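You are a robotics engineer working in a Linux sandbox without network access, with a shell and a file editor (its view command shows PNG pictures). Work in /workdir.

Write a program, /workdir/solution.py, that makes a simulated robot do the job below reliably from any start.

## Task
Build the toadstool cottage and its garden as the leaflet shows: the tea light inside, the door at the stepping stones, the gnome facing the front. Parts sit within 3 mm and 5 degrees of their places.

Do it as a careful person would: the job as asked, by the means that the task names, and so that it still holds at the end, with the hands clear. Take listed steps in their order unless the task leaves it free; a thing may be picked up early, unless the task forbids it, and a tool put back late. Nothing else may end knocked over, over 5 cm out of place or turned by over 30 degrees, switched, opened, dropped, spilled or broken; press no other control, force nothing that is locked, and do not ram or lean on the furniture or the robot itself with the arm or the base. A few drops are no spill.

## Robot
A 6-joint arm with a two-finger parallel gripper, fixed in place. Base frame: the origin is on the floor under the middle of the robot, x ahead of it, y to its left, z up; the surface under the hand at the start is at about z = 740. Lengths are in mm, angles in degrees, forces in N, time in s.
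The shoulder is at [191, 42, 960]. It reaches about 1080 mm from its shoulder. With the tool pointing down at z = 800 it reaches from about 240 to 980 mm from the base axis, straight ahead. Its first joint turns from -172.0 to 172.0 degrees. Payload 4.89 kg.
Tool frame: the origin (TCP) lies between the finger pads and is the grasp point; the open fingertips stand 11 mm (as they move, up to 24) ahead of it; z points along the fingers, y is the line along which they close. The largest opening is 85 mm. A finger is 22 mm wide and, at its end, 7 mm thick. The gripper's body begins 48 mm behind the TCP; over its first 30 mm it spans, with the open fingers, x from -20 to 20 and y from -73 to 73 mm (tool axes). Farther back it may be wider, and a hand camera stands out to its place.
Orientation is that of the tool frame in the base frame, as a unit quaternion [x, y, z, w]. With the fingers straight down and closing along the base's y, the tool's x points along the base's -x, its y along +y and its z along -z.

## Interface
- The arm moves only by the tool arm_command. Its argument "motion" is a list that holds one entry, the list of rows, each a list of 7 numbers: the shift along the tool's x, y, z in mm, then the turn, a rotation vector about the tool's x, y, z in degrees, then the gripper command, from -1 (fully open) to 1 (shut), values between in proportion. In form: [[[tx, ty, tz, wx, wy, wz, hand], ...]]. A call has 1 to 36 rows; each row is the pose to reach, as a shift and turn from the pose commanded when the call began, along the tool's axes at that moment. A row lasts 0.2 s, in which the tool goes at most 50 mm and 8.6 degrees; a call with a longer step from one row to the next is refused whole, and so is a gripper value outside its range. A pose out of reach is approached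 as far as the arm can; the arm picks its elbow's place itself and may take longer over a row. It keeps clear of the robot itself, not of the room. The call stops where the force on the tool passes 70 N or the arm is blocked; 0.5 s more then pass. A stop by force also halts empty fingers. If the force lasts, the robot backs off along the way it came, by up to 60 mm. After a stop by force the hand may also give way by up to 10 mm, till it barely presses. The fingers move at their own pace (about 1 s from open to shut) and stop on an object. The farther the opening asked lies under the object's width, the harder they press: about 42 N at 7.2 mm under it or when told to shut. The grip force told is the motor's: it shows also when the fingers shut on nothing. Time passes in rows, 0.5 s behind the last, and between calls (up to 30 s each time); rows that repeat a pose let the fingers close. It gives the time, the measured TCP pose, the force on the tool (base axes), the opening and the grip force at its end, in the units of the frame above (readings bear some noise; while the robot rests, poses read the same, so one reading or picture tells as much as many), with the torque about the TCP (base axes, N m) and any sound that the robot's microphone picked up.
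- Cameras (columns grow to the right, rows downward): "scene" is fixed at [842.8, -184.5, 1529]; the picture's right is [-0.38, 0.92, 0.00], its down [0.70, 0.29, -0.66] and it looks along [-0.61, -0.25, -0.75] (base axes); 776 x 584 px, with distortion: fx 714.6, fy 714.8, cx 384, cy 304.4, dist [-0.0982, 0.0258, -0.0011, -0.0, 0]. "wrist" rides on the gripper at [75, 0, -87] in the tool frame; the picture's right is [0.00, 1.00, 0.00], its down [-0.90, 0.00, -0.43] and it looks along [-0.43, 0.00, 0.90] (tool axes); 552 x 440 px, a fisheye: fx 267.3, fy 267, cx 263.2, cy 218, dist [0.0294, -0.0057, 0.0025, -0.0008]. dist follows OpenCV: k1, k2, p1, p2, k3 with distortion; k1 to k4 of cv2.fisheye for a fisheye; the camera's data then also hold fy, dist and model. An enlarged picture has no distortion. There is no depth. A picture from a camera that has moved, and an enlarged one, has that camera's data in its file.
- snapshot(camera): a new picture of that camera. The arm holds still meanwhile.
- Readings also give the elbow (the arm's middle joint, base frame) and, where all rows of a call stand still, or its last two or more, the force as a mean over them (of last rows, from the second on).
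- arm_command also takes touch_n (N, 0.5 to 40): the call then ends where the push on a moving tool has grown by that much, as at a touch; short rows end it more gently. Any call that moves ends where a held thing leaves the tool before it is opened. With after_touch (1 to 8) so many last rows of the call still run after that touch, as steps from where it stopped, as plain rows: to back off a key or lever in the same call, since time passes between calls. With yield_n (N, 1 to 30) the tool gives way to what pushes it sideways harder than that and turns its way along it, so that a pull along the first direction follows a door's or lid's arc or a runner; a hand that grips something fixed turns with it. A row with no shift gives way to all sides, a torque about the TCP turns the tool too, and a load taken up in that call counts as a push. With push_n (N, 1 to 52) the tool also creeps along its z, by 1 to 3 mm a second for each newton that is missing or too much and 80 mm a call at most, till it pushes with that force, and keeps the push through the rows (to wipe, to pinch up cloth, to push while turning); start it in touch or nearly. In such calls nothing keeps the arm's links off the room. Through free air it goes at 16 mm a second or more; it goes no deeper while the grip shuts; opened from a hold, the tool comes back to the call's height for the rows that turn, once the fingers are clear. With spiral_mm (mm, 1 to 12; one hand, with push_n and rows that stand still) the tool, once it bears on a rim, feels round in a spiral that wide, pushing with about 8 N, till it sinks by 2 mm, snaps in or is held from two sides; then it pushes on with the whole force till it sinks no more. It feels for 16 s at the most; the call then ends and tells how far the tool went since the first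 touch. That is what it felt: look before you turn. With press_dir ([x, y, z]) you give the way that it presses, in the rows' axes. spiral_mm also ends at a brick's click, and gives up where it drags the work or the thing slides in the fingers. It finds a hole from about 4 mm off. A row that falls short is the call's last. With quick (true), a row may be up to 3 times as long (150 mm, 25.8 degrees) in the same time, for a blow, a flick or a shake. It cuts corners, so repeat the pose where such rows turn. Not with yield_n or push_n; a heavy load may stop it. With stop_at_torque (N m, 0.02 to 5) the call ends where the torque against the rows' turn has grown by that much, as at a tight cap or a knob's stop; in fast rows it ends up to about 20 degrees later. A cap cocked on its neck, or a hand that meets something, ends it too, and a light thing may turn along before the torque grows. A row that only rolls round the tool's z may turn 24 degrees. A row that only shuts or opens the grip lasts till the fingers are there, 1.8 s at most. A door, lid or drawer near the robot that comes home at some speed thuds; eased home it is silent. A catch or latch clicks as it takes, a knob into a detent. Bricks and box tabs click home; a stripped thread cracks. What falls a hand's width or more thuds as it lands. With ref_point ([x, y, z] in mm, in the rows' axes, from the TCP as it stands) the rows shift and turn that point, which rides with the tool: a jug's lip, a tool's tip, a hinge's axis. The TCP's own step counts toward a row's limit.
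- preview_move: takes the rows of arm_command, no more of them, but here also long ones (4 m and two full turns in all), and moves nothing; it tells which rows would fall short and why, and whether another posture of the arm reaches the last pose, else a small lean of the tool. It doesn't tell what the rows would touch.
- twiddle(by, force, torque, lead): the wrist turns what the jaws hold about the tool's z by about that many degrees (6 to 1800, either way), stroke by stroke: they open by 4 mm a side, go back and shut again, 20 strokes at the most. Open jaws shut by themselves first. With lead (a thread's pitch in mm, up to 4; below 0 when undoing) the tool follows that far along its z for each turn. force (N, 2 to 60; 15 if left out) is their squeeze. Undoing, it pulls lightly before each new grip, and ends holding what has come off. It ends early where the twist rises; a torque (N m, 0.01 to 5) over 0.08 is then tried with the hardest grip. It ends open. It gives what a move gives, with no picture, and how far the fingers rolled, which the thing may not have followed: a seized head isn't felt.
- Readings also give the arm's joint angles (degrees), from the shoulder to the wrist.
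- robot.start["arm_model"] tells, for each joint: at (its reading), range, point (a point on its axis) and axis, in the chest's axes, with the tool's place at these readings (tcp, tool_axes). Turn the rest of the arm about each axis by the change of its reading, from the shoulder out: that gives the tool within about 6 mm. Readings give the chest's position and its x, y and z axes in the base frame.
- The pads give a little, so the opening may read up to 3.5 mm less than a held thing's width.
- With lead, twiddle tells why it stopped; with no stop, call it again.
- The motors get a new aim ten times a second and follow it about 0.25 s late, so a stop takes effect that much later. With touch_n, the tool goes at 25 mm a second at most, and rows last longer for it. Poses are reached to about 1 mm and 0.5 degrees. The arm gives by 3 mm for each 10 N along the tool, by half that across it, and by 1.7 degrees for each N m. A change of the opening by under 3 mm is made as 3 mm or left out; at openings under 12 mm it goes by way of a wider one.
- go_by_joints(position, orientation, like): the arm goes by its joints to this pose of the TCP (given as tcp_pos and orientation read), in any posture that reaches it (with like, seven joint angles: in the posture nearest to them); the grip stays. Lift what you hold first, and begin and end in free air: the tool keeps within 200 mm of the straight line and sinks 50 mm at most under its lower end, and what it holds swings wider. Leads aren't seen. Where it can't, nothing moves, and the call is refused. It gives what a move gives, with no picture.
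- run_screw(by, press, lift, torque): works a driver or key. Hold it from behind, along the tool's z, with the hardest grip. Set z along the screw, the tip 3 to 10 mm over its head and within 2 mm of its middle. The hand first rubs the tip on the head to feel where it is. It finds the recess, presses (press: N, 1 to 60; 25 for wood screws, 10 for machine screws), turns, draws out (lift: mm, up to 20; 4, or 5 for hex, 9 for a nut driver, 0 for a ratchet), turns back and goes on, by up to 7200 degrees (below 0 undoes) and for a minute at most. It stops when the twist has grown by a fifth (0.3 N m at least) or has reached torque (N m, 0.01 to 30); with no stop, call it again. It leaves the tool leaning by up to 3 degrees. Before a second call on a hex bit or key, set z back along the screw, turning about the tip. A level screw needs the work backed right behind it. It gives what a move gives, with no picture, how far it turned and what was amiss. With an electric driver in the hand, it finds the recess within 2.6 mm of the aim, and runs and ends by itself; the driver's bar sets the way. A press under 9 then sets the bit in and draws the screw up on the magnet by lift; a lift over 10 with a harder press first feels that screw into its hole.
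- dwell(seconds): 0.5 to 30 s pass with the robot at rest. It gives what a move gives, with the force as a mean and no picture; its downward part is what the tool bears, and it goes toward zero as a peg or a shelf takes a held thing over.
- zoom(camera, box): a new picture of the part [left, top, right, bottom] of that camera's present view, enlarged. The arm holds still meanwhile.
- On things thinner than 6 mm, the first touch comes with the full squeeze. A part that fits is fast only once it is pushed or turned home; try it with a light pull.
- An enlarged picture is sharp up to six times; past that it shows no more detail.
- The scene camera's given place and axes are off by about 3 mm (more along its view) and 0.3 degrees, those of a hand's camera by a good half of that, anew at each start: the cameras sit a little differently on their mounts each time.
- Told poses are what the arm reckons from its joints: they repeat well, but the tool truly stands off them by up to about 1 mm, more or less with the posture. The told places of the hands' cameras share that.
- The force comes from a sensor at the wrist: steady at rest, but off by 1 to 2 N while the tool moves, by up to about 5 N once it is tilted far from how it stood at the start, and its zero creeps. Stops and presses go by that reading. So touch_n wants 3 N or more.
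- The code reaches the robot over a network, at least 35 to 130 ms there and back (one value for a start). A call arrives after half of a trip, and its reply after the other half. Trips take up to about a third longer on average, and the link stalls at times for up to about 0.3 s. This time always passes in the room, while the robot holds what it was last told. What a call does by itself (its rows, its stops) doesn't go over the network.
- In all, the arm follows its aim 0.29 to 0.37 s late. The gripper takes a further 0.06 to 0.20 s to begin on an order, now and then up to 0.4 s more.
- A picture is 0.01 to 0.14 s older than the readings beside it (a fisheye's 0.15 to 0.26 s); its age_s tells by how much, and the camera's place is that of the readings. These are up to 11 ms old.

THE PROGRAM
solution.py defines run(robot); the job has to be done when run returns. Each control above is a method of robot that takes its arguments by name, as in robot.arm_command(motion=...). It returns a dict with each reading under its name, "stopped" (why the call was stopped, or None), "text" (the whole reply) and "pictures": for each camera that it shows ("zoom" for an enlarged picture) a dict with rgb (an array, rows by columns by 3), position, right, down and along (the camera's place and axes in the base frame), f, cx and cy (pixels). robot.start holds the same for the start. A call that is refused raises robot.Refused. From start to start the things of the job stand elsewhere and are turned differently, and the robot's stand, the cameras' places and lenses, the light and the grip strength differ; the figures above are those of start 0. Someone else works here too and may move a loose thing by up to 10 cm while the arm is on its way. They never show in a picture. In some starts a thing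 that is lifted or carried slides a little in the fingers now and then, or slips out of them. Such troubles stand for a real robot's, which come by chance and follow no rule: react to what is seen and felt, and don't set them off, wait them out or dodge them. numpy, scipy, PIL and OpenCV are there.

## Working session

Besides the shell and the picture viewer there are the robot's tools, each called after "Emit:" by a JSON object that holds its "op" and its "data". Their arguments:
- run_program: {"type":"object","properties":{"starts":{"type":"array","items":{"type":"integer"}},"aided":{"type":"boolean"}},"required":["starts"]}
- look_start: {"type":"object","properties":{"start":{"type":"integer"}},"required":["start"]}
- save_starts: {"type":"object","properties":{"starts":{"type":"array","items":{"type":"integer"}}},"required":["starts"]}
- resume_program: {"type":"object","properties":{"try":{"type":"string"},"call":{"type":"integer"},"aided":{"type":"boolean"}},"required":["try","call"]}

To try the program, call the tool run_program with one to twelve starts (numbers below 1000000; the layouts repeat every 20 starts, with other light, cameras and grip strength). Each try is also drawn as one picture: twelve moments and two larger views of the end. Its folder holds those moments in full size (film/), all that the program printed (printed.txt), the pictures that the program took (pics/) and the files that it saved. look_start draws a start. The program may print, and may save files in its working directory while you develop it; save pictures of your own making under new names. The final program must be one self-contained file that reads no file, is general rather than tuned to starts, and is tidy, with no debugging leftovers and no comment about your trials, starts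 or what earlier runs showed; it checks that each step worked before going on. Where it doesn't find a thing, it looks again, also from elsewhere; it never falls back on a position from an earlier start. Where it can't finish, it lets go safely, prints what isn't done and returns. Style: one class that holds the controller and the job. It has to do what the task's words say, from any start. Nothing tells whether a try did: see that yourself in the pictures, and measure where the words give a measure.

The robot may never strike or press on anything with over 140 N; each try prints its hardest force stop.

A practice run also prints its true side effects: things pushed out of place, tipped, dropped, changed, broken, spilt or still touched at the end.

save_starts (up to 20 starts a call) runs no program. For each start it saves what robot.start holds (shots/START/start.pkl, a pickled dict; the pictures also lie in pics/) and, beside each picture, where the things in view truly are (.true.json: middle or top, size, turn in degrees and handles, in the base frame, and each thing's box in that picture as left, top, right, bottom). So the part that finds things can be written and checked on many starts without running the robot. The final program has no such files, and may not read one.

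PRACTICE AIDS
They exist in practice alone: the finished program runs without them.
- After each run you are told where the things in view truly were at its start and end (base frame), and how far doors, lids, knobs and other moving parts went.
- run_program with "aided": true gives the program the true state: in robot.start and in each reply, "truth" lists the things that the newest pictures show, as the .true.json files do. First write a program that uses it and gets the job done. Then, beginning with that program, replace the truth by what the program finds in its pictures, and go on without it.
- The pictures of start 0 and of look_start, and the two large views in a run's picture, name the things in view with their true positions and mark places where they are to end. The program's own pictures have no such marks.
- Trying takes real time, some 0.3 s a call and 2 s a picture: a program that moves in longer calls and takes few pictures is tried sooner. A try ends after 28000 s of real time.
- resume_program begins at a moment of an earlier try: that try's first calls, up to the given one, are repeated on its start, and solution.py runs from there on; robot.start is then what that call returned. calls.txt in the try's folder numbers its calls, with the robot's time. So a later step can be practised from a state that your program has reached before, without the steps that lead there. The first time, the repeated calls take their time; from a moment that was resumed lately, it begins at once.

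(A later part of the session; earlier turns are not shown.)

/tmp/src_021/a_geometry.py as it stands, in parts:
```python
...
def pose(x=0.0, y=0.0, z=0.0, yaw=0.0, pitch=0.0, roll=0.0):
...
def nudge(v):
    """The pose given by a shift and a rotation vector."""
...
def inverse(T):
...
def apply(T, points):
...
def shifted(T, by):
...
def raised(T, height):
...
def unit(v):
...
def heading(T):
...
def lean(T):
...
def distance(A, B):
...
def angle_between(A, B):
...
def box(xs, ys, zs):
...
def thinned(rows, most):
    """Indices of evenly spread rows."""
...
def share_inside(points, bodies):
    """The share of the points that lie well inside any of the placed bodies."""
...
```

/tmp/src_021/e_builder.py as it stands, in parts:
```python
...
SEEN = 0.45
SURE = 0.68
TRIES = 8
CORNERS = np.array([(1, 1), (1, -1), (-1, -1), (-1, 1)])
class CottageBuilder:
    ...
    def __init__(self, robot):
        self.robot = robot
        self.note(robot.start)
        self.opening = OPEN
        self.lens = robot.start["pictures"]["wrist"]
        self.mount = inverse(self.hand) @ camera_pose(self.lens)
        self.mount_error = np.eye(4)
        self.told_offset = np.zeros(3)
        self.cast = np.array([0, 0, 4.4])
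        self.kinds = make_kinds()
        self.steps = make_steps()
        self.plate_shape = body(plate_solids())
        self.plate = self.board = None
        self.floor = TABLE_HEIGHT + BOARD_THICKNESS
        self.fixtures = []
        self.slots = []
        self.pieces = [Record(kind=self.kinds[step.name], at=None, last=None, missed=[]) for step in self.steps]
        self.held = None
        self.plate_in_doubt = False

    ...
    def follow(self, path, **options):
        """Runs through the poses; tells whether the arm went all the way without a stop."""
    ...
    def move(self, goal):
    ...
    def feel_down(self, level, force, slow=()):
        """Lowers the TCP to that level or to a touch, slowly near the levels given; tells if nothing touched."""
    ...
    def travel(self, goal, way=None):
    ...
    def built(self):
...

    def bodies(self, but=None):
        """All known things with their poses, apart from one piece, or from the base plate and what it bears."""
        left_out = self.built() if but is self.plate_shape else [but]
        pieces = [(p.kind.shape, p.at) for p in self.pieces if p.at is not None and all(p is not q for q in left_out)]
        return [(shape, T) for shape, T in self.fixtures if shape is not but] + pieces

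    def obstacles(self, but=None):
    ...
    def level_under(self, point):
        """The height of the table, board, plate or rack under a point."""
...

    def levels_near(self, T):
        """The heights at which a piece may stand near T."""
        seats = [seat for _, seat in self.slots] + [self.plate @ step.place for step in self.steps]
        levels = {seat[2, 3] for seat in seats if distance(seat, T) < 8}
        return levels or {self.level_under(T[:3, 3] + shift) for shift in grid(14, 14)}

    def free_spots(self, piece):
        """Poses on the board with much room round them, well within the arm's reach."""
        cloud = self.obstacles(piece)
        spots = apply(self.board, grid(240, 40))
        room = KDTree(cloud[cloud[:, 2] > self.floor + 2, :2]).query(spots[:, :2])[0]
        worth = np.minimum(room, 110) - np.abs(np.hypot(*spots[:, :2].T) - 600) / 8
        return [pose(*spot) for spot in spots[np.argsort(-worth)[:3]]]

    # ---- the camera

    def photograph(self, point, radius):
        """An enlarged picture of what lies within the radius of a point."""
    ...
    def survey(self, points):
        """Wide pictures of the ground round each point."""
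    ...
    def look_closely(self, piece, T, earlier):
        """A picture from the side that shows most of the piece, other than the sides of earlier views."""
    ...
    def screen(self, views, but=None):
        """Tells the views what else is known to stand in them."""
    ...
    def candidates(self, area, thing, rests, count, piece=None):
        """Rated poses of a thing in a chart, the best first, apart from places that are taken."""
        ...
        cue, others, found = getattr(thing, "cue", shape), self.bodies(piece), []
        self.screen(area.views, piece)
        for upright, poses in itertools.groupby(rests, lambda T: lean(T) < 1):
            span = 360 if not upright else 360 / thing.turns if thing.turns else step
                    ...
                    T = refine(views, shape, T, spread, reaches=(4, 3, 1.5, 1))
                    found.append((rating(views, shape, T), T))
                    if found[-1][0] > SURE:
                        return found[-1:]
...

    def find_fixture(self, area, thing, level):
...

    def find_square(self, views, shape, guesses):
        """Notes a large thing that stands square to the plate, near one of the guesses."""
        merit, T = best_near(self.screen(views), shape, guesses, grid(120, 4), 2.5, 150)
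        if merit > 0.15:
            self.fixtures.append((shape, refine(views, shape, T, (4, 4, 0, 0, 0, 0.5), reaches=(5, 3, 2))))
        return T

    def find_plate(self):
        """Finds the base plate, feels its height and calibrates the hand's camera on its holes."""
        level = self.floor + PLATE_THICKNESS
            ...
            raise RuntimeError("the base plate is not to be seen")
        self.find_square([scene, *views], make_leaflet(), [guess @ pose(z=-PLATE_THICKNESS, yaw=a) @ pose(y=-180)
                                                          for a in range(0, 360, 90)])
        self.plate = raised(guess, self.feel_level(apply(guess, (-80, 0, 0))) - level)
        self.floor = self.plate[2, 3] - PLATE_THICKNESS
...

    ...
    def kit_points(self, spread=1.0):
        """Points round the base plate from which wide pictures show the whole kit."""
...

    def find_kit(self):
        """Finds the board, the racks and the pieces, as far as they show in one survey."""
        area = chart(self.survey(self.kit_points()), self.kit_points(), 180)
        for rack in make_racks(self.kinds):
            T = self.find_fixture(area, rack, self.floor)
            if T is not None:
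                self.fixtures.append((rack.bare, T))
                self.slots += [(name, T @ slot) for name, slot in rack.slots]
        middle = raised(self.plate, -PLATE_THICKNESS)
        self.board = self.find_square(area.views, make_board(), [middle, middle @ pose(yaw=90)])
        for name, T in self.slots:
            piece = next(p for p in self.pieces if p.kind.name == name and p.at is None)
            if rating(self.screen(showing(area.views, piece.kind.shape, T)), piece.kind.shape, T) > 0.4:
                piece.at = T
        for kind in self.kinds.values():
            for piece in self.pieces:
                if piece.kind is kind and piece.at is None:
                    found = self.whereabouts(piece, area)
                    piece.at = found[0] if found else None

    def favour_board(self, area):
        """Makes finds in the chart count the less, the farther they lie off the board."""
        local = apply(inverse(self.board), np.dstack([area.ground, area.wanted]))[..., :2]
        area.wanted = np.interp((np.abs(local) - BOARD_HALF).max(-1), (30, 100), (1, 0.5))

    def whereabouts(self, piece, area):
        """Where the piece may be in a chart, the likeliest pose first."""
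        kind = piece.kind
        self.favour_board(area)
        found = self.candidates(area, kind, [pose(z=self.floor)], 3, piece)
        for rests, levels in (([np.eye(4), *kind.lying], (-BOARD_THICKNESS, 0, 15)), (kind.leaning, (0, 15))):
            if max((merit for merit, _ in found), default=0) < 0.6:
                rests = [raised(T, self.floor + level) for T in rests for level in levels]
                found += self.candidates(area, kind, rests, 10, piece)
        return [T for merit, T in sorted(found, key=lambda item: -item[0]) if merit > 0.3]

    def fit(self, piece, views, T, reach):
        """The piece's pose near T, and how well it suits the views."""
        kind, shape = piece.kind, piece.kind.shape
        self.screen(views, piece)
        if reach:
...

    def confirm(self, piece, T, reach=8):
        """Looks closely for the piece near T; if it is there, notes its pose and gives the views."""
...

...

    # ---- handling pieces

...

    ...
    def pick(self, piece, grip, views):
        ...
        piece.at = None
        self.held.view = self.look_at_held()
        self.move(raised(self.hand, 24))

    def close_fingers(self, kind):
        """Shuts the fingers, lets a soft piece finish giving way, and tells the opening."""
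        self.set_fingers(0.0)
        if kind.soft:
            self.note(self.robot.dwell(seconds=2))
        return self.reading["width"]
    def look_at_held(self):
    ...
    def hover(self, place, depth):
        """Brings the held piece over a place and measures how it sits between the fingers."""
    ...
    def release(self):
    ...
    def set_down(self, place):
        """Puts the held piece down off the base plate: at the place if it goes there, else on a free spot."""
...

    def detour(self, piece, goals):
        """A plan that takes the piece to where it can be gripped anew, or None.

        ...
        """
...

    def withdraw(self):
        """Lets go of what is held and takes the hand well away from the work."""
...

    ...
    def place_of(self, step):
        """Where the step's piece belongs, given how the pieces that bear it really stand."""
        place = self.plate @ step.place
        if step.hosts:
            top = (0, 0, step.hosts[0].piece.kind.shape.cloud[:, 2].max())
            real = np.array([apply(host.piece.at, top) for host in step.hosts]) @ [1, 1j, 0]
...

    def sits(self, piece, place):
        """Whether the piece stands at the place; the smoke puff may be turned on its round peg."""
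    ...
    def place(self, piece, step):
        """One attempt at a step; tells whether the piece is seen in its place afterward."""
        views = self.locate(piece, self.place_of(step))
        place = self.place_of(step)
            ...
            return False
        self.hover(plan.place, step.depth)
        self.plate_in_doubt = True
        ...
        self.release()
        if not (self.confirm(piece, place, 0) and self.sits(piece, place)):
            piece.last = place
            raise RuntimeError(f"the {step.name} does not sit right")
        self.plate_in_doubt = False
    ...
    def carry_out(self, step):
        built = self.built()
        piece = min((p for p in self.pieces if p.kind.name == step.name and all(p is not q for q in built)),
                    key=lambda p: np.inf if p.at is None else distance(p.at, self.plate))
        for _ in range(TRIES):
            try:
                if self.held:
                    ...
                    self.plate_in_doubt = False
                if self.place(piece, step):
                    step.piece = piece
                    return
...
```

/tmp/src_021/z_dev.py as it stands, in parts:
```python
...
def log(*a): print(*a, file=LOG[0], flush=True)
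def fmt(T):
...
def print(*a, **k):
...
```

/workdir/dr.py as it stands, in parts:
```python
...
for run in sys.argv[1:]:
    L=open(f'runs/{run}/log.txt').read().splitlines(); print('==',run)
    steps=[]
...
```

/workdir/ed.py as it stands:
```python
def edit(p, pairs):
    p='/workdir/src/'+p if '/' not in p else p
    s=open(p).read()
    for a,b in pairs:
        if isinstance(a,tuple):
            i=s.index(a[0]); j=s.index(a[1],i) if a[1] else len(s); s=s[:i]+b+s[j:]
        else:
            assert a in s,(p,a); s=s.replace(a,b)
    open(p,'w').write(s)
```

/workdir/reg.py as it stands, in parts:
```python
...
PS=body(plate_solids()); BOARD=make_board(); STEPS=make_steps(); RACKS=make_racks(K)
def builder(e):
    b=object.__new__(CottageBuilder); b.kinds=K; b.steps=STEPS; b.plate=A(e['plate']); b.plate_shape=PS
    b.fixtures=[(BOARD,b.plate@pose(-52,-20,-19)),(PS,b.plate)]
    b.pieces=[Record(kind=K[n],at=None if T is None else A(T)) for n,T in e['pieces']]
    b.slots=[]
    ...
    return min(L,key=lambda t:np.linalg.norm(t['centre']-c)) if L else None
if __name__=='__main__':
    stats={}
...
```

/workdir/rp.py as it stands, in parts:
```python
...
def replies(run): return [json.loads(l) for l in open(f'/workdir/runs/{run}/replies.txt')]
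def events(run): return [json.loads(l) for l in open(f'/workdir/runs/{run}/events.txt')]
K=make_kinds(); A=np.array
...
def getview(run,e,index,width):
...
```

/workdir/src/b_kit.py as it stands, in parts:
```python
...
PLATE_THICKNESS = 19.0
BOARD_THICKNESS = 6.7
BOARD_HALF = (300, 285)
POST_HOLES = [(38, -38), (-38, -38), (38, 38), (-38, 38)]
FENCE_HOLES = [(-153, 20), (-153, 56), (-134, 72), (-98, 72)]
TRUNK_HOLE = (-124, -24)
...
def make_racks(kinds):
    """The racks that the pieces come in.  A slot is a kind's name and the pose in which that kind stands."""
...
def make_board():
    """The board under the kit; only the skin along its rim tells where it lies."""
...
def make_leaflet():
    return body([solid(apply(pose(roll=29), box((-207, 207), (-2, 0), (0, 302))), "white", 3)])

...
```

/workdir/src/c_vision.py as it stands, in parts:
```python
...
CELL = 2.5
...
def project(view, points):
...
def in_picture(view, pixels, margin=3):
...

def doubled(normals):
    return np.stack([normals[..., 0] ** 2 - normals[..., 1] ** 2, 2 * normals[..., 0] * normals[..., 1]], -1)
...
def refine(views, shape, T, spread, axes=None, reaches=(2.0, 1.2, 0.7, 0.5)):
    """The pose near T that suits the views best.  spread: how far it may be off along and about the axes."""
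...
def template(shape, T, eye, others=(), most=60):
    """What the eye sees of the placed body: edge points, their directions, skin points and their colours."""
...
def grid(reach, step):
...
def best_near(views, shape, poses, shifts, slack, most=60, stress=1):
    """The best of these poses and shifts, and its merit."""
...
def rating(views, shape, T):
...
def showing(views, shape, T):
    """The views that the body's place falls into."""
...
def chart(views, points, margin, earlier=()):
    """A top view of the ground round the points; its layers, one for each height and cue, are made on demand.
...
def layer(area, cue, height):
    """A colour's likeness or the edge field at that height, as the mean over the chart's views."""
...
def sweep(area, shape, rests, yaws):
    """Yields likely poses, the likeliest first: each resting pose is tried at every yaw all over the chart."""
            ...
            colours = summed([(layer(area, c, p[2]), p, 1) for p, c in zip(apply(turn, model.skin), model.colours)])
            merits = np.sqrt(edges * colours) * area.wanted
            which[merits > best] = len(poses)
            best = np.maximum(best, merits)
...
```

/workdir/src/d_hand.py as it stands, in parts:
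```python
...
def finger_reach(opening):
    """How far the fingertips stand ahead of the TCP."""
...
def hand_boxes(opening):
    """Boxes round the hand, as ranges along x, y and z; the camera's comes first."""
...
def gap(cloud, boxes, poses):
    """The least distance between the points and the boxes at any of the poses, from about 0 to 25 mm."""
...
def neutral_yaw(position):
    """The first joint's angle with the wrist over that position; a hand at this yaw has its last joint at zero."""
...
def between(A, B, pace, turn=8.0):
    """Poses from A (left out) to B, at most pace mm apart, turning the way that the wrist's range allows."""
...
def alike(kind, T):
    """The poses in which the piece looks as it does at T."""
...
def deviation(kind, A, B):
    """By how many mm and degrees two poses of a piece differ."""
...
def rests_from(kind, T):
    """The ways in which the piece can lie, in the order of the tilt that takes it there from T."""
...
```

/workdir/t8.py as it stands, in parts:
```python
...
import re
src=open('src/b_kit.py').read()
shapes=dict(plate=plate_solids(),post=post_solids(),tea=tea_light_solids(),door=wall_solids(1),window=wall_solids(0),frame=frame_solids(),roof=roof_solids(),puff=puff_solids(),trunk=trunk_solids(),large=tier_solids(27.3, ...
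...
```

```bash
cd /workdir; cat > /tmp/e2.py <<'E'
from ed import edit
edit('e_builder.py',[
('''TRIES = 8''','''TRIES = 10'''),
('''        self.plate = self.board = None
''','''        self.plate = self.board = self.leaflet = None
'''),
('''        self.pieces = [Record(kind=self.kinds[step.name], at=None, last=None, missed=[]) for step in self.steps]
''','''        self.first_views = []
        self.pieces = [Record(kind=self.kinds[step.name], at=None, last=None, missed=[], put_off=False)
                       for step in self.steps]
'''),
('''    def bodies(self, but=None):''','''    def loose(self):
        return [p for p in self.pieces if all(p is not q for q in self.built())]

    def bodies(self, but=None):'''),
(('''    def levels_near''','''    # ---- the camera'''),'''    def seats(self, kind):
        """The slots and places in which a piece of that kind can stand."""
        places = [self.plate @ step.place for step in self.steps if step.name == kind.name]
        return places + [T for name, T in self.slots if name == kind.name or name in kind.slots]

    def stances(self, kind, T, eye):
        """The upright poses that a piece may really have which the eye sees near T."""
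        seats = [seat for seat in self.seats(kind) if distance(seat, T) < 25]
        for seat in seats:
            if kind.turns > 1 and kind.slots:
                yield min(alike(kind, seat), key=lambda U: angle_between(U, T))
            else:
                yield pose(*seat[:3, 3], heading(T))
        levels = {seat[2, 3] for seat in seats if distance(seat, T) < 8}
        sight = apply(T, kind.shape.middle) - eye
        for level in levels or {self.level_under(T[:3, 3] + shift) for shift in grid(14, 14)}:
            middle = eye + sight * (level + kind.shape.middle[2] - eye[2]) / sight[2]
            yield pose(*middle[:2], level, heading(T)) @ pose(*-kind.shape.middle[:2])

    def free_spots(self, piece):
        """Poses on the board, well apart, with much room round them and well within the arm's reach."""
        cloud = self.obstacles(piece)
        spots = apply(self.board, grid(240, 20))
        room = KDTree(cloud[cloud[:, 2] > self.floor + 2, :2]).query(spots[:, :2])[0]
        worth = np.minimum(room, 100) - np.abs(np.hypot(*spots[:, :2].T) - 620) / 6
        best = []
        for k in np.argsort(-worth):
            if room[k] > piece.kind.shape.radius + 8 and all(np.linalg.norm(spots[k] - s) > 60 for s in best):
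                best.append(spots[k])
        return [pose(*spot) for spot in best[:3]]

'''),
('''        self.find_square([scene, *views], make_leaflet(), [guess @ pose(z=-PLATE_THICKNESS, yaw=a) @ pose(y=-180)
                                                          for a in range(0, 360, 90)])
''','''        sides = [guess @ pose(z=-PLATE_THICKNESS, yaw=a) @ pose(y=-180) for a in range(0, 360, 90)]
        self.leaflet = self.find_square([scene, *views], make_leaflet(), sides)
'''),
('''                    found.append((rating(views, shape, T), T))
''','''                    earlier = showing(area.earlier.views, shape, T) if area.earlier else []
                    stale = max(0, rating(earlier, shape, T) - 0.3) if earlier else 0
                    found.append((rating(views, shape, T) - stale, T))
'''),
('''        self.screen(area.views, piece)
''','''        self.screen(area.views + (area.earlier.views if area.earlier else []), piece)
'''),
(('''    def find_kit(self)''','''    def confirm('''),'''    def find_kit(self):
        """Finds the board, the racks and the pieces, as far as they show in one survey."""
        self.first_views = self.survey(self.kit_points())
        area = chart(self.first_views, self.kit_points(), 180)
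        for rack in make_racks(self.kinds):
            T = self.find_fixture(area, rack, self.floor)
            if T is not None:
                self.fixtures.append((rack.bare, T))
                self.slots += [(name, T @ slot) for name, slot in rack.slots]
        middle = raised(self.plate, -PLATE_THICKNESS)
        self.board = self.find_square(area.views, make_board(), [middle, middle @ pose(yaw=90)])
        for name, T in self.slots:
            piece = next(p for p in self.pieces if p.kind.name == name and p.at is None)
            if self.evidence(piece, area.views, T) > 0.4:
                piece.at = T
        self.take_stock(area)

    def evidence(self, piece, views, T):
        """How well the wide views show the piece at T."""
        views = self.screen(showing(views, piece.kind.shape, T), piece)
        return best_near(views, piece.kind.shape, [T], grid(1.5, 0.75), 0.35, 200)[0] if views else 0.0

    def take_stock(self, area):
        """Looks in a chart for the loose pieces whose places are unknown, or no longer hold them."""
        for kind in self.kinds.values():
            for piece in self.loose():
                if piece.kind is kind and (piece.at is None or self.evidence(piece, area.views, piece.at) < 0.2):
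                    piece.last = piece.at
                    piece.at = next(iter(self.whereabouts(piece, area)), piece.at)

    def favour_board(self, area):
        """Makes finds in the chart count the less, the farther they lie off the board, and none behind the leaflet."""
        ground = np.dstack([area.ground, area.wanted])
        off_board = (np.abs(apply(inverse(self.board), ground)[..., :2]) - BOARD_HALF).max(-1)
        u, v, _ = np.moveaxis(apply(inverse(self.leaflet), ground), -1, 0)
        area.wanted = np.interp(off_board, (30, 100), (1, 0.5)) * ((np.abs(u) > LEAFLET_HALF + 5) | (v > 5))

    def whereabouts(self, piece, area):
        """Where the piece may be in a chart, the likeliest pose first."""
        kind, others = piece.kind, self.bodies(piece)
        self.favour_board(area)
        found = [(self.evidence(piece, area.views, T), T) for T in self.seats(kind)
                 if all(distance(T, U) > 4 for shape, U in others if shape is not self.plate_shape)]
        for rests, levels, count in (([np.eye(4)], (0,), 3), ([np.eye(4), *kind.lying], (-BOARD_THICKNESS, 0, 15), 10),
                                     (kind.leaning, (0, 15), 10)):
            if max((merit for merit, _ in found), default=0) < 0.6:
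                rests = [raised(T, self.floor + level) for T in rests for level in levels]
                found += self.candidates(area, kind, rests, count, piece)
        poses = []
        for merit, T in sorted(found, key=lambda item: -item[0]):
            if merit > 0.3 and all(deviation(kind, T, U)[0] > 10 for U in poses):
                poses.append(T)
        return poses

    def fit(self, piece, views, T, reach):
        """The piece's pose near T, and how well it suits the views."""
        kind, shape = piece.kind, piece.kind.shape
        spin = 6 * bool(kind.turns)

        def freely(near):
            near = refine(views, shape, near, (2, 2, 2.5, 3, 3, spin), near @ pose(*shape.middle), (3, 2, 1.2, 0.7))
            return rating(views, shape, near), near

        self.screen(views, piece)
        if reach:
            T = best_near(views, shape, [T], grid(reach, 1.0), 0.7)[1]
            if kind.turns == 1 or kind.turns and lean(T) > 10:
                turned = [T @ pose(yaw=a) for a in range(0, 360 // kind.turns, 15)]
                T = best_near(views, shape, turned, grid(1, 1), 0.5, 250, 5 if kind.turns == 1 else 1)[1]
        choices, tried = [freely(T)], []
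        for near in (T, choices[0][1]):
            for upright in self.stances(kind, near, views[0].camera[:3, 3]) if lean(near) < 20 else ():
                if all(distance(upright, U) > 0.7 or angle_between(upright, U) > 2 for U in tried):
                    tried.append(upright)
                    upright = refine(views, shape, upright, (1.5, 1.5, 0, 0, 0, spin), reaches=(2, 1.2, 0.6))
                    choices.append((rating(views, shape, upright) + (0.05 if len(views) > 1 else 0.12), upright))
        if reach and len(views) > 1 and max(merit for merit, _ in choices) < 0.66:
            middle = T @ pose(*shape.middle)
            tilted = [middle @ nudge((0, 0, 0, a, b, 0)) @ inverse(middle) @ T for a, b, _ in grid(24, 12)]
            shifts = np.vstack([grid(8, 2) + (0, 0, z) for z in range(-10, 11, 2)])
            choices.append(freely(best_near(views, shape, tilted, shifts, 1.0)[1]))
        T = max(choices, key=lambda choice: choice[0])[1]
        return T, rating(views, shape, T)

'''),
(('''    def confirm(''','''    # ---- handling pieces'''),'''    def inspect(self, piece, T, reach=8):
        """Looks closely for the piece near T; gives its pose, how well that suits the views, and the views."""
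        views, merit = [], 0
        while len(views) < (3 if piece.kind.turns == 1 or lean(T) > 10 else 2):
            view = self.look_closely(piece, T, views)
            if view is None:
                break
            views.append(view)
            T, merit = self.fit(piece, views, T, reach if len(views) == 1 else min(reach, 3))
            if merit < 0.15:
                break
        sunk = lean(T) > 20 and share_inside(apply(T, piece.kind.shape.cloud), self.fixtures) > 0.3
        return Record(at=T, merit=0 if sunk else merit, views=views)

    def guesses(self, piece):
        """Yields lists of poses to look for the piece at: where it was, near there, then anywhere."""
        def round_about(points, earlier):
            return self.whereabouts(piece, chart(self.survey(points), points, 160, earlier))[:4]

        if piece.at is not None:
            piece.last, piece.at = piece.at, None
            yield [piece.last]
        if piece.last is not None:
            yield round_about([(*piece.last[:2, 3] + d, self.floor) for d in CORNERS * 45], self.first_views)
            yield round_about(self.kit_points(), self.first_views)
        for spread in (1.4, 0.9):
            yield round_about(self.kit_points(spread), ())

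    def locate(self, piece):
        """Makes sure where the piece is, searching for it if need be.  Gives the close views of it."""
        for poses in self.guesses(piece):
            best = Record(merit=SEEN, at=None)
            for T in poses:
                best = max(best, self.inspect(piece, T), key=lambda sight: sight.merit)
                if best.merit > 0.6:
                    break
            if best.at is not None:
                piece.at = best.at
                return best.views
        raise RuntimeError(f"the {piece.kind.name} is not to be found")

'''),
('''        self.held.view = self.look_at_held()
        self.move(raised(self.hand, 24))
''','''        self.held.view = self.look_at_held()
        self.follow([raised(self.hand, z) for z in range(4, 25, 4)], touch_n=10)
        if self.reading["stopped"] and "left the tool" not in self.reading["stopped"]:
            self.feel_down(hand[2, 3], 4)
            piece.missed.append(hand)
            self.release()
            raise RuntimeError(f"the {kind.name} is stuck")
'''),
(('''    def detour(''','''    def withdraw('''),'''    def goals(self, kind):
        """The poses in which a piece of that kind may end when its turn comes."""
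        return alike(kind, self.place_of(next(s for s in self.steps if s.name == kind.name and not s.piece)))

    def detour(self, piece):
        """A plan that takes the piece to where it can be gripped anew, or None.

        It is stood up if possible, turned much like its goal; else it is laid down where there is room.
        """
        if not self.plan(piece, piece.at, [piece.at]):
            return None
        kind, others, spots, goals = piece.kind, self.bodies(piece), self.free_spots(piece), self.goals(piece.kind)
        slots = [T for name, T in self.slots if name in kind.slots and all(distance(T, U) > 8 for _, U in others)]
        yaws = range(0, 360, 360 // kind.turns if kind.slots and kind.turns > 1 else 30)
        stands = [T @ pose(yaw=yaw) for T in (slots if kind.slots else spots) for yaw in yaws]
        fresh = [T for T in stands if max(deviation(kind, T, piece.at)) > 20]
        for least, most in ((0, 35), (35, 95), (95, 181)):
            plan = self.plan(piece, piece.at, [T for T in fresh if least <= deviation(kind, T, goals[0])[1] < most])
            if plan:
                return plan
        for rest, spot, yaw in itertools.product(rests_from(kind, piece.at)[:3], spots, range(0, 360, 45)):
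            place = spot @ pose(yaw=yaw) @ rest
            plan = self.plan(piece, piece.at, [place])
            if plan and self.plan(piece, place, [*goals, *stands]):
                return plan
        return None

    def blocker(self, piece):
        """The loose piece that is most in the way of gripping this one, or None."""
        everything = self.pieces
        others = [p for p in self.loose() if p is not piece and p.at is not None]
        self.pieces = [*self.built(), piece]
        plan = self.plan(piece, piece.at, self.goals(piece.kind)) or self.detour(piece)
        self.pieces = everything
        if plan is None or not others:
            return None
        boxes, poses = hand_boxes(plan.grip.opening), [raised(piece.at @ plan.grip.hand, z) for z in (0, 20, 45)]
        gaps = [gap(apply(p.at, p.kind.shape.cloud), boxes, poses) for p in others]
        return others[np.argmin(gaps)] if min(gaps) < 4 else None

    def drag(self, piece):
        """Draws a lying piece toward free ground under the shut fingertips; tells whether there was a way to."""
        cloud, others = apply(piece.at, piece.kind.shape.cloud), self.obstacles(piece)
        others = others[others[:, 2] > cloud[:, 2].min() + 3]
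        tree, some = KDTree(others[:, :2]), cloud[thinned(cloud, 100), :2]
        room = lambda shift: np.sqrt(np.minimum(tree.query(some + shift[:2])[0], 25)).mean()
        ways = [way for way in grid(40, 5) if np.all(np.diff([room(way * k / 4) for k in range(5)]) > -0.02)]
        way = max(ways, key=lambda way: room(way) - np.linalg.norm(way) / 200)
        if lean(piece.at) < 45 or room(way) < room(0 * way) + 0.1:
            return False
        middle = apply(piece.at, piece.kind.shape.middle)
        tops = cloud[np.argsort(np.linalg.norm(cloud[:, :2] - middle[:2], axis=1))[:len(cloud) // 8]]
        top = tops[tops[:, 2] > tops[:, 2].max() - 1].mean(0)
        self.opening = 0.0
        for ahead, turn in itertools.product((0, 4), (0, 30, -30, 60, -60, 90, -90, 120, -120, 150, -150)):
            hand = pose(*top + ahead * unit(way), neutral_yaw(top) + turn) @ pose(z=finger_reach(0))
            if gap(others, hand_boxes(0), [hand, raised(hand, 20), raised(hand, 45), shifted(hand, way)]) > 1.5:
                self.travel(raised(hand, 45))
                self.feel_down(hand[2, 3] - 4, 3, (hand[2, 3],))
                pressed = raised(self.hand, -1.5)
                self.follow([pressed, *between(pressed, shifted(pressed, way), 4)], touch_n=14)
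                piece.at = shifted(piece.at, 0.7 * (self.hand - pressed)[:3, 3] * (1, 1, 0))
                self.move(raised(self.hand, 55))
                return True
        return False

    def make_way(self, piece, views):
        """Where a piece cannot go straight to its place: sets it down anew, frees it, or moves what is in the way."""
        self.take_stock(chart(self.survey(self.kit_points()), self.kit_points(), 180))
        plan = self.detour(piece)
        if plan is None:
            if self.drag(piece):
                return
            name, piece = piece.kind.name, self.blocker(piece)
            if piece:
                views = self.locate(piece)
                plan = self.detour(piece)
            if plan is None:
                raise RuntimeError(f"there is no room to grip the {name}")
        self.pick(piece, plan.grip, views)
        self.set_down(plan.place)

'''),
('''        if step.hosts:
''','''        if step.hosts and all(host.piece for host in step.hosts):
'''),
(('''        views = self.locate(piece, self.place_of(step))''','''        self.hover(plan.place, step.depth)'''),
'''        views = self.locate(piece)
        place = self.place_of(step)
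        if self.sits(piece, place):
            return True
        plan = self.plan(piece, piece.at, alike(piece.kind, place))
        if plan is None:
            others = [p for p in self.loose() if p.kind is piece.kind and p is not piece and not p.put_off]
            piece.put_off = bool(others) and distance(piece.at, place) > piece.kind.shape.radius + 60
            if not piece.put_off:
                self.make_way(piece, views)
            return False
        self.pick(piece, plan.grip, views)
'''),
('''        if not (self.confirm(piece, place, 0) and self.sits(piece, place)):
            piece.last = place
''','''        sight = self.inspect(piece, place, 0)
        piece.at = sight.at if sight.merit > SEEN else place
        if not (sight.merit > SEEN and self.sits(piece, place)):
'''),
(('''        built = self.built()
        piece = min(''','''            try:'''),'''        for _ in range(TRIES):
'''),
('''                if self.place(piece, step):
''','''                piece = min((p for p in self.loose() if p.kind.name == step.name),
                            key=lambda p: (p.put_off, 0 if p.at is None else distance(p.at, self.plate)))
                if self.place(piece, step):
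'''),
])
edit('b_kit.py',[('''BOARD_HALF = (300, 285)
''','''BOARD_HALF = (300, 285)
LEAFLET_HALF = 207
'''),('box((-207, 207), (-2, 0)','box((-LEAFLET_HALF, LEAFLET_HALF), (-2, 0)')])
E
python /tmp/e2.py; sed -n '/def carry_out/,/^def run/p' src/e_builder.py; grep -h "square" runs/021_start*/log.txt | head -4; python - <<'E'
import re
for s in (4,9,12,13,19):
    L=open(f'/workdir/runs/021_start{s}/log.txt').read().splitlines()
    print(s,[l[:120] for l in L if 'unseen' in l])
E
```

```text
    def carry_out(self, step):
        for _ in range(TRIES):
            try:
                if self.held:
                    self.set_down(self.held.origin)
                if self.plate_in_doubt:
                    self.find_plate_again()
                    self.plate_in_doubt = False
                piece = min((p for p in self.loose() if p.kind.name == step.name),
                            key=lambda p: (p.put_off, 0 if p.at is None else distance(p.at, self.plate)))
                if self.place(piece, step):
                    step.piece = piece
                    return
            except RuntimeError as trouble:
                print(f"Trying again: {trouble}.")
        raise RuntimeError(f"the {step.name} could not be put in place")


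def run(robot):
   6     7   square 1 (-47.8 62.2 0.0|0.1 0.0 0.0)
  97    75   square 1 (-52.3 -14.9 0.0|0.0 0.0 0.0)
   6     6   square 1 (-43.3 67.7 0.0|-0.0 0.0 0.0)
  88    70   square 1 (-52.0 -14.9 0.0|-0.0 0.0 0.0)
4 ['  88    79 unseen []']
9 ['  88    75 unseen []']
12 ['  88    70 unseen []']
13 ['  88    75 unseen []']
19 ['  95    78 unseen []']
```

```bash
cd /workdir; cat > /tmp/e3.py <<'E'
from ed import edit
edit('e_builder.py',[
(('''    def find_square''','''    def find_plate(self)'''),'''    def find_square(self, views, shape, guesses):
        """Notes a large thing that stands square to the plate, near one of the guesses; gives its pose or None."""
        merit, T = best_near(self.screen(views), shape, guesses, grid(120, 4), 2.5, 150)
        if merit < 0.15:
            return None
        self.fixtures.append((shape, refine(views, shape, T, (4, 4, 0, 0, 0, 0.5), reaches=(5, 3, 2))))
        return T

'''),
('''        middle = raised(self.plate, -PLATE_THICKNESS)
        self.board = self.find_square(area.views, make_board(), [middle, middle @ pose(yaw=90)])
''','''        middle = raised(self.plate, -PLATE_THICKNESS)
        board = self.find_square(area.views, make_board(), [middle, middle @ pose(yaw=90)])
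        self.board = middle if board is None else board
'''),
('''        u, v, _ = np.moveaxis(apply(inverse(self.leaflet), ground), -1, 0)
        area.wanted = np.interp(off_board, (30, 100), (1, 0.5)) * ((np.abs(u) > LEAFLET_HALF + 5) | (v > 5))
''','''        area.wanted = np.interp(off_board, (30, 100), (1, 0.5))
        if self.leaflet is not None:
            u, v, _ = np.moveaxis(apply(inverse(self.leaflet), ground), -1, 0)
            area.wanted *= (np.abs(u) > LEAFLET_HALF + 5) | (v > 5)
'''),
])
E
python /tmp/e3.py
cat > /tmp/fix.py <<'E'
s=open('/workdir/reg.py').read()
s=s.replace("b.fixtures=[(BOARD,b.plate@pose(-52,-20,-19)),(PS,b.plate)]","b.board=b.plate@pose(-52,-15,-19); b.floor=b.board[2,3]; b.leaflet=b.plate@pose(-46,-115,-19); b.fixtures=[(BOARD,b.board),(LEAF,b.leaflet),(PS,b.plate)]")
s=s.replace("PS=body","LEAF=make_leaflet(); PS=body").replace("at=None if T is None else A(T))","at=None if T is None else A(T),missed=[],last=None,put_off=False)")
open('/workdir/reg.py','w').write(s)
E
python /tmp/fix.py
cat > srch.py <<'E'
"""srch.py runs: replay the search after each slip"""
from reg import *
import time
from multiprocessing import Pool
def job(a):
    run,n,name=a
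    R=replies(run); Z=[i for i,(k,_,_) in enumerate(R) if k=='zoom']; E=events(run)
    n0=int([l for l in open(f'runs/{run}/log.txt') if 'unseen' in l][0].split()[0])
    first=[k for k,i in enumerate(Z) if i<=n0][-8:]; new=[k for k,i in enumerate(Z) if i>n][:4]
    e=[e for e in E if e['n']<=n][-1]; b=builder(e)
    own=[p for p in b.pieces if p.kind.name==name and p.at is None]
    piece=own[0] if own else min((p for p in b.pieces if p.kind.name==name),key=lambda p:distance(p.at,A(e['result'])))
    piece.at=None
    V=[getview(run,e,k,85) for k in new]; F=[getview(run,e,k,85) for k in first]
    c=A(R[n][2]['tcp_pos']); pts=[(*c[:2]+d,b.floor) for d in CORNERS*45]
    t=time.time(); f=b.whereabouts(piece,chart(V,pts,160,F if EARLIER else ()))[:4]
    later=[x for x in E if x['n']>n and x['ev']=='fit' and x['kind']==name and x['merit']>.55 and len(x['views'])>1]
    ref=apply(A(later[0]['result']),K[name].shape.middle) if later else np.zeros(3)
    tr=[x['centre'] for k in new for x in R[Z[k]][2].get('truth') or [] if all(w in x['name'] for w in name.split()) and 'centre' in x]
    out=[]
    for T in f:
        m=apply(T,K[name].shape.middle); d=min([np.linalg.norm(m-x) for x in tr],default=np.linalg.norm(m-ref))
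        out.append('%.0f/%.0f'%(d,lean(T))+('' if d<10 else str(m[:2].round())))
    return '%s %d %s %s %.0fs: %s'%(run[4:],n,name,new[0],time.time()-t,' '.join(out))
EARLIER=1
if __name__=='__main__':
    jobs=[]
    for run in sys.argv[2:]:
        L=open(f'runs/{run}/log.txt').read().splitlines()
        for i,l in enumerate(L):
            m=re.search(r'the (.*) slipped',l)
            if m and re.search(sys.argv[1],m.group(1)):
                n=int([x for x in L[:i] if x[:3]!='!!!'][-1].split()[0]); R=replies(run)
                while R[n][0]!='dwell' or R[n][1].get('seconds')!=1: n+=1
                jobs.append((run,n,m.group(1)))
    with Pool(min(8,os.cpu_count())) as P:
        for r in P.imap(job,jobs): print(r,flush=True)
E
nproc; export OMP_NUM_THREADS=1 OPENBLAS_NUM_THREADS=1; time python srch.py . 021_start4 021_start9 021_start12 021_start13 021_start19 020_start7
```

```text
2
start4 181 post 27 10s: 1/89 110/0[ 513. -737.] 95/91[ 495. -671.] 101/90[ 496. -658.]
start4 420 tea light 60 2s: 1/0
start4 474 tea light 68 1s: 1/0
start4 591 window wall 84 19s: 9/0 22/178[ 458. -670.] 14/13[ 469. -676.] 24/178[ 497. -669.]
start4 1507 window wall 197 8s: 2/104 8/0
start4 3185 window wall 282 14s: 10/0 4/0 118/178[ 535. -613.] 78/177[ 354. -775.]
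start4 3370 ceiling frame 307 0s: 4/0
start4 3711 large fir tier 367 1s: 2/0
start4 3823 middle fir tier 383 7s: 172/90[ 239. -680.] 29/69[ 211. -507.] 24/78[ 201. -510.] 2/175
start4 3943 top fir tier 399 5s: 
start4 5160 fence 616 0s: 2/0
start4 5275 fence 632 8s: 246/42[ 281. -758.] 270/139[ 257. -757.] 427/16[ 397. -391.]
start4 6966 gnome 737 22s: 4/13
start9 124 post 19 0s: 1/0
start9 237 post 35 0s: 2/0
start9 464 tea light 67 1s: 1/0
start9 629 window wall 91 3s: 4/0 19/0[ 516. -683.] 20/0[ 544. -687.]
start9 744 window wall 107 0s: 1/0
start9 807 window wall 115 7s: 1/73 11/0[ 458. -743.] 26/0[ 436. -750.]
start9 1062 door wall 148 0s: 1/0
start9 1173 ceiling frame 164 14s: 1/6 151/0[ 285. -513.] 79/0[ 151. -468.] 25/0[ 136. -520.]
start9 1334 fir trunk 193 0s: 2/0
start9 1516 middle fir tier 218 1s: 0/0
start9 1632 top fir tier 234 1s: 2/0
start9 1803 fence 258 0s: 368/0[ 429. -445.]
start9 3105 gnome 306 0s: 3/0
start12 237 post 35 12s: 1/90 98/151[ 503. -671.] 13/0[ 411. -691.] 20/89[ 482. -479.]
start12 1297 window wall 80 0s: 1/0
start12 1409 window wall 96 0s: 1/0
start12 1522 fir trunk 112 13s: 51/154[ 538. -444.] 40/149[ 558. -455.] 45/40[ 573. -488.] 50/121[ 563. -489.]
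start12 1850 middle fir tier 156 1s: 0/0
start13 120 post 19 0s: 1/0
start13 233 post 35 0s: 2/0
start13 615 post 92 4s: 0/91 99/0[ 450. -661.]
start13 10830 post 121 11s: 0/91 13/89[ 459. -487.] 23/93[ 433. -475.] 95/0[ 453. -688.]
start13 22500 window wall 158 2s: 1/0 23/0[ 495. -650.]
start13 22615 fir trunk 174 0s: 1/0
start13 22727 large fir tier 190 10s: 9/119 39/69[ 244. -503.] 30/114[ 239. -503.] 3/168
start13 22950 fence 222 0s: 1/0
start13 23059 fence 238 0s: 352/0[ 381. -446.]
start13 25242 gnome 380 9s: 2/103 13/82[ 370. -497.]
start19 177 post 27 16s: 2/0 86/31[ 438. -561.] 90/0[ 439. -565.] 99/61[ 436. -587.]
start19 448 post 63 0s: 2/0
start19 558 post 79 11s: 95/0[ 453. -634.] 56/168[ 401. -614.] 100/85[ 455. -640.] 98/91[ 453. -658.]
start19 11320 window wall 109 0s: 1/0
start19 11390 window wall 119 1s: 2/0
start19 11496 fir trunk 135 9s: 1/71 70/92[ 463. -486.] 187/93[ 493. -600.] 147/0[ 456. -561.]
start19 19359 middle fir tier 207 7s: 162/126[ 283. -351.] 5/165 30/71[ 163. -441.] 13/136[ 159. -447.]
start19 19471 top fir tier 223 1s: 1/0
start19 19585 fence 239 2s: 149/0[ 250. -465.] 92/0[ 307. -342.] 103/0[ 293. -343.]
start19 23336 gnome 278 28s: 1/108
start7 470 window wall 73 6s: 1/89
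real	2m52.723s
user	5m10.300s
sys	0m1.483s
```

```bash
cd /workdir; python ov.py s300 021_start12 112p 114p 021_start19 79p 81p 239p 240p 241p 021_start4 384p; awk '$1>=1522&&$1<1700' runs/021_start12/log.txt | grep "fit" | tail -2 | cut -c1-160
```

```text
(no output)
```

View /workdir/pics/a.png

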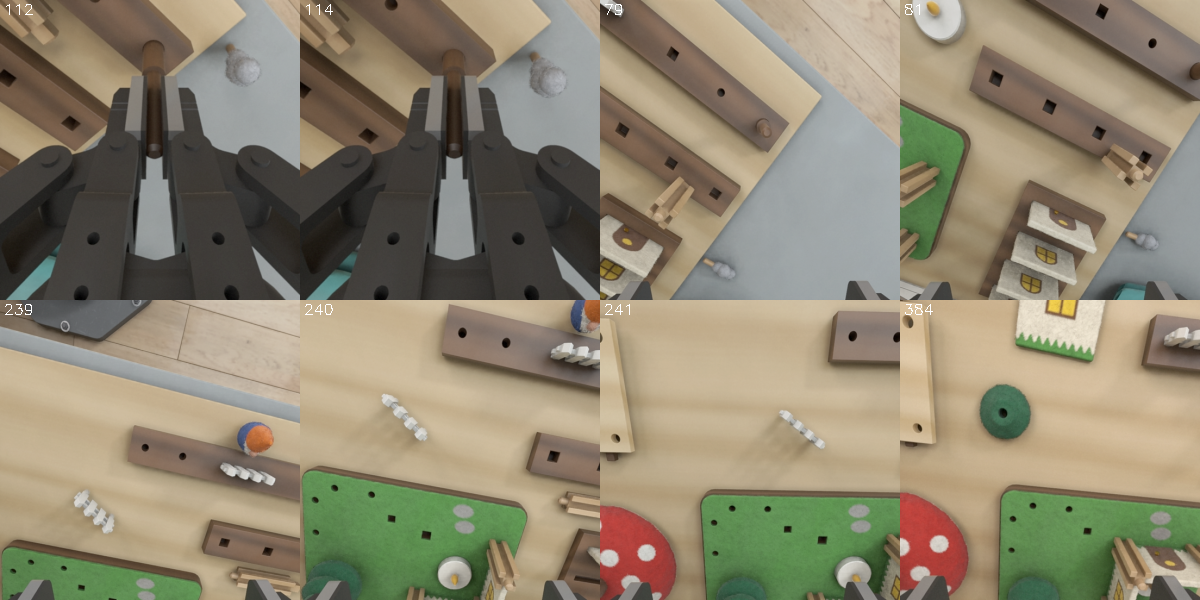

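```bash
cd /workdir; cat > t18.py <<'E'
from reg import *
def setup(run,n,name):
    R=replies(run); Z=[i for i,(k,_,_) in enumerate(R) if k=='zoom']; E=events(run)
    n0=int([l for l in open(f'runs/{run}/log.txt') if 'unseen' in l][0].split()[0])
    first=[k for k,i in enumerate(Z) if i<=n0][-8:]; new=[k for k,i in enumerate(Z) if i>n][:4]
    e=[e for e in E if e['n']<=n][-1]; b=builder(e)
    own=[p for p in b.pieces if p.kind.name==name and p.at is None]
    piece=own[0] if own else min((p for p in b.pieces if p.kind.name==name),key=lambda p:distance(p.at,A(e['result'])))
    piece.at=None
    V=[getview(run,e,k,85) for k in new]; F=[getview(run,e,k,85) for k in first]
    c=A(R[n][2]['tcp_pos']); pts=[(*c[:2]+d,b.floor) for d in CORNERS*45]
    print([(x['centre'],x['yaw'],x['tilt']) for x in R[Z[new[1]]][2].get('truth') or [] if all(w in x['name'] for w in name.split()) and 'centre' in x])
    return b,piece,V,F,pts
if __name__=='__main__':
  for a,c in ((('021_start19',558,'post'),None),(('021_start4',5275,'fence'),None)):
    b,piece,V,F,pts=setup(*a); k=piece.kind
    area=chart(V,pts,160,F); b.favour_board(area)
    for rests in ([pose(z=b.floor)],):
        print([fmt(T) for T in itertools.islice(sweep(area,k.shape,rests,np.arange(0,180,10)),8)])
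        print([(round(m,2),fmt(T)) for m,T in b.candidates(area,k,rests,10,piece)][:4])
    print([fmt(p.at) for p in b.pieces if p.kind is k and p.at is not None])
E
python t18.py
```

```text
[([511.0, -486.0, 806.0], 172.0, 0), ([360.0, -576.0, 797.0], -180.0, 0), ([284.0, -653.0, 797.0], 180.0, 0), ([360.0, -652.0, 797.0], -180.0, 0)]
['(371.2 -561.7 746.3|140.0 0.0 0.0)', '(443.7 -601.7 746.3|0.0 0.0 0.0)', '(443.7 -541.7 746.3|0.0 0.0 0.0)', '(443.7 -629.2 746.3|0.0 0.0 0.0)', '(421.2 -629.2 746.3|100.0 0.0 0.0)', '(443.7 -571.7 746.3|0.0 0.0 0.0)', '(503.7 -486.7 746.3|40.0 0.0 0.0)', '(533.7 -634.2 746.3|120.0 0.0 0.0)']
[(np.float64(0.44), '(452.6 -630.9 746.9|-0.2 0.0 0.0)'), (np.float64(0.42), '(510.2 -484.4 746.9|37.7 0.0 0.0)'), (np.float64(0.41), '(454.4 -608.3 746.5|-0.7 0.0 0.0)'), (np.float64(0.37), '(536.6 -645.9 744.9|-93.4 0.0 0.0)')]
['(360.5 -575.3 753.3|-0.2 0.0 0.0)', '(284.4 -652.3 753.3|-180.0 0.0 0.0)', '(360.6 -651.7 753.3|-179.7 0.0 0.0)']
[]
['(219.6 -625.8 746.3|90.0 0.0 0.0)', '(392.1 -400.8 746.3|170.0 0.0 0.0)', '(267.1 -403.3 746.3|170.0 0.0 0.0)', '(362.1 -400.8 746.3|170.0 0.0 0.0)', '(252.1 -403.3 746.3|170.0 0.0 0.0)', '(377.1 -400.8 746.3|170.0 0.0 0.0)', '(129.6 -640.8 746.3|0.0 0.0 0.0)', '(237.1 -403.3 746.3|170.0 0.0 0.0)']
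[(np.float64(0.15), '(410.8 -399.4 745.6|9.3 0.0 0.0)'), (np.float64(0.11), '(400.1 -399.0 746.6|173.5 0.0 0.0)'), (np.float64(0.06), '(348.6 -402.6 743.3|179.9 0.0 0.0)'), (np.float64(0.05), '(227.5 -410.5 747.4|162.1 0.0 0.0)')]
['(220.4 -629.7 753.3|-90.4 0.0 0.0)']
```

```bash
cd /workdir; cat > t19.py <<'E'
from t18 import *
b,piece,V,F,pts=setup('021_start4',5275,'fence'); k=piece.kind
m,T=best_near(b.screen(V,piece),k.shape,[pose(295,-560,b.floor,a) for a in range(-30,30,5)],grid(30,1.5),.7,200); print(m,fmt(T))
for e in (F,()):
    area=chart(V,pts,160,e); b.favour_board(area)
    model=template(k.shape,T,T[:3,3]+(0,0,1e5),most=50); flat=np.abs(model.directions[:,2])<.9
    cell=lambda p: tuple(((p[:2]-area.ground[0,0])/CELL).round().astype(int)[::-1])
    ed=[np.real(layer(area,'edges',p[2])[cell(p)]*np.exp(2j*np.angle(d@[1,1j,0]))) for p,d in zip(model.points[flat],model.directions[flat])]
    co=[layer(area,'white',p[2])[cell(p)] for p in model.skin]
    print(np.mean(ed),np.mean(co),np.round(ed,1))
    G=list(itertools.islice(sweep(area,k.shape,[pose(z=b.floor)],np.arange(0,180,10)),200)); print([i for i,g in enumerate(G) if distance(g,T)<10],len(G))
E
python t19.py
```

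```text
[]
0.6367956853885555 (295.0 -563.0 746.3|0.0 0.0 0.0)
-0.1072462759912014 0.7707102 [-0.2  0.3  0.  -0.2 -0.3 -0.3  0.2 -0.2 -0.2 -0.3  0.4  0.1 -0.3 -0.   0.2  0.6 -0.1 -0.5  0.1  0.3 -0.5 -0.6  0.  -0.2 -0.3 -0.2 -0.5 -0.3]
[] 140
0.011753886139818603 0.7707102 [-0.2 -0.1  0.5  0.1  0.1 -0.7  0.6  0.2  0.2 -0.6 -0.1  0.6  0.2 -0.5 -0.3  0.1  0.4  0.  -0.4 -0.2 -0.1 -0.3  0.4  0.2  0.1  0.1 -0.2  0.2]
[35] 117
```

```bash
cd /workdir; cat > /tmp/e4.py <<'E'
from ed import edit
edit('c_vision.py',[
('''            merits = np.sqrt(edges * colours) * area.wanted
''','''            contrast = np.maximum(colours - cv2.blur(colours, (15, 15)), 0)
            merits = np.sqrt((edges + 0.4 * contrast) * colours) * area.wanted
'''),
('''def doubled(normals):''','''def blank_out(view, bodies):
    """Makes the view show no edges where the placed bodies are."""
    for shape, T in bodies:
        pixels = project(view, apply(T, shape.cloud))
        if in_picture(view, pixels).any():
            outline = cv2.convexHull(np.int32(np.clip(pixels, -999, 1999)))
            cv2.fillConvexPoly(view.level, outline, 1e5)
            cv2.polylines(view.level, [outline], True, 1e5, 7)
    view.maps.clear()


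def doubled(normals):'''),
])
edit('e_builder.py',[
('''                piece.at = T
        self.take_stock(area)
''','''                piece.at = T
        self.take_stock(area)
        for view in self.first_views:
            blank_out(view, [(p.kind.shape, p.at) for p in self.pieces if p.at is not None])
'''),
('''            return self.whereabouts(piece, chart(self.survey(points), points, 160, earlier))[:4]
''','''            views = self.survey(points)
            for view in views:
                blank_out(view, [(p.kind.shape, p.at) for p in self.built()])
            return self.whereabouts(piece, chart(views, points, 160, earlier))[:4]
'''),
])
edit('/workdir/srch.py',[('''    c=A(R[n]''','''    for v in F: blank_out(v,[(K[a],T)[0].shape and (K[a].shape,A(T)) for a,T in E[0]['pieces'] if T is not None])
    for v in V: blank_out(v,[(p.kind.shape,p.at) for p in b.pieces if p.at is not None and any(distance(p.at,b.plate@s.place)<4 for s in STEPS)])
    c=A(R[n]''')])
E
python /tmp/e4.py;  export OMP_NUM_THREADS=1 OPENBLAS_NUM_THREADS=1; python srch.py . 021_start4 021_start9 021_start12 021_start13 021_start19 020_start7 | grep -v ": [0-4]/[0-9]*$" | cut -c1-130
```

```text
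start4 181 post 27 9s: 1/89 110/0[ 513. -737.] 90/90[ 496. -699.] 41/92[ 346. -594.]
start4 591 window wall 84 15s: 9/0 13/13[ 544. -718.] 22/178[ 458. -670.] 14/13[ 469. -676.]
start4 3943 top fir tier 399 7s: 
start4 5275 fence 632 2s: 329/0[ 295. -563.]
start9 629 window wall 91 2s: 14/0[ 526. -685.] 22/0[ 546. -688.] 19/0[ 516. -683.]
start9 807 window wall 115 7s: 1/72 11/0[ 458. -743.] 26/0[ 437. -749.]
start9 1173 ceiling frame 164 13s: 1/6 117/0[  72. -448.] 26/0[ 135. -520.] 98/0[ 148. -448.]
start9 1803 fence 258 0s: 368/0[ 429. -445.]
start12 237 post 35 18s: 1/90 99/83[ 504. -691.] 93/91[ 544. -599.] 91/11[ 483. -650.]
start12 1522 fir trunk 112 14s: 45/40[ 573. -488.] 41/108[ 611. -468.] 1/0 62/92[ 557. -495.]
start13 10830 post 121 8s: 1/90 15/0[ 512. -541.] 13/89[ 459. -487.] 99/95[ 455. -695.]
start13 22500 window wall 158 2s: 15/0[ 477. -658.] 25/0[ 455. -656.] 23/0[ 495. -650.]
start13 23059 fence 238 0s: 352/0[ 381. -446.]
start13 25242 gnome 380 10s: 2/103 13/82[ 370. -497.]
start19 177 post 27 17s: 29/135[ 494. -491.] 2/0 11/0[ 487. -466.] 98/0[ 440. -572.]
start19 558 post 79 6s: 2/0 94/0[ 452. -635.] 100/0[ 454. -608.] 103/83[ 455. -605.]
start19 11496 fir trunk 135 5s: 224/90[ 491. -638.] 235/92[ 529. -641.] 146/0[ 456. -560.] 191/89[ 488. -605.]
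start19 19585 fence 239 2s: 149/0[ 250. -465.] 278/0[ 108. -343.] 85/0[ 316. -342.]
```

```bash
cd /workdir; cat > /tmp/e5.py <<'E'
from ed import edit
edit('e_builder.py',[
('''        self.take_stock(area)
        for view in self.first_views:
            blank_out(view, [(p.kind.shape, p.at) for p in self.pieces if p.at is not None])
''','''        self.take_stock(area)
        self.without_pieces(self.first_views)

    def without_pieces(self, views):
        """Blanks out the known pieces in the views."""
        for view in views:
            blank_out(view, [(p.kind.shape, p.at) for p in self.pieces if p.at is not None])
        return views
'''),
('''            views = self.survey(points)
            for view in views:
                blank_out(view, [(p.kind.shape, p.at) for p in self.built()])
            return self.whereabouts(piece, chart(views, points, 160, earlier))[:4]
''','''            views = self.without_pieces(self.survey(points))
            return self.whereabouts(piece, chart(views, points, 160, earlier))[:4]
'''),
])
edit('/workdir/srch.py',[(('''    for v in V: blank_out''','''    c=A(R[n]'''),'''    b.without_pieces(V)
''')])
E
python /tmp/e5.py;  export OMP_NUM_THREADS=1 OPENBLAS_NUM_THREADS=1; python srch.py "wall|trunk|post" 021_start4 021_start9 021_start12 021_start13 021_start19 020_start7 | grep -v ": [0-4]/[0-9]*$" | cut -c1-130; python ov.py s300 021_start9 91p 93p 021_start13 158p 160p
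```

```text
start4 181 post 27 7s: 1/89 93/90[ 498. -703.] 103/92[ 498. -659.] 41/92[ 346. -594.]
start4 591 window wall 84 8s: 12/178[ 478. -670.] 22/178[ 458. -670.] 24/178[ 497. -669.]
start9 629 window wall 91 2s: 13/0[ 526. -685.] 22/0[ 545. -688.] 19/0[ 516. -683.]
start9 807 window wall 115 7s: 1/72 11/0[ 458. -743.] 26/0[ 437. -749.]
start12 237 post 35 13s: 1/90 93/144[ 499. -676.] 66/89[ 436. -467.] 91/11[ 483. -650.]
start12 1522 fir trunk 112 11s: 45/40[ 573. -488.] 41/108[ 611. -468.] 1/0 62/92[ 557. -495.]
start13 10830 post 121 7s: 1/90 13/89[ 459. -487.] 15/0[ 512. -541.] 98/91[ 454. -688.]
start13 22500 window wall 158 2s: 15/0[ 477. -658.] 25/0[ 455. -656.] 23/0[ 495. -650.]
start19 177 post 27 19s: 2/0 85/36[ 438. -559.] 98/0[ 440. -572.] 99/61[ 436. -587.]
start19 558 post 79 6s: 2/0 86/0[ 440. -608.] 84/0[ 440. -601.] 69/98[ 454. -498.]
start19 11496 fir trunk 135 5s: 224/90[ 491. -638.] 235/92[ 529. -641.] 191/89[ 488. -605.] 70/92[ 463. -486.]
```

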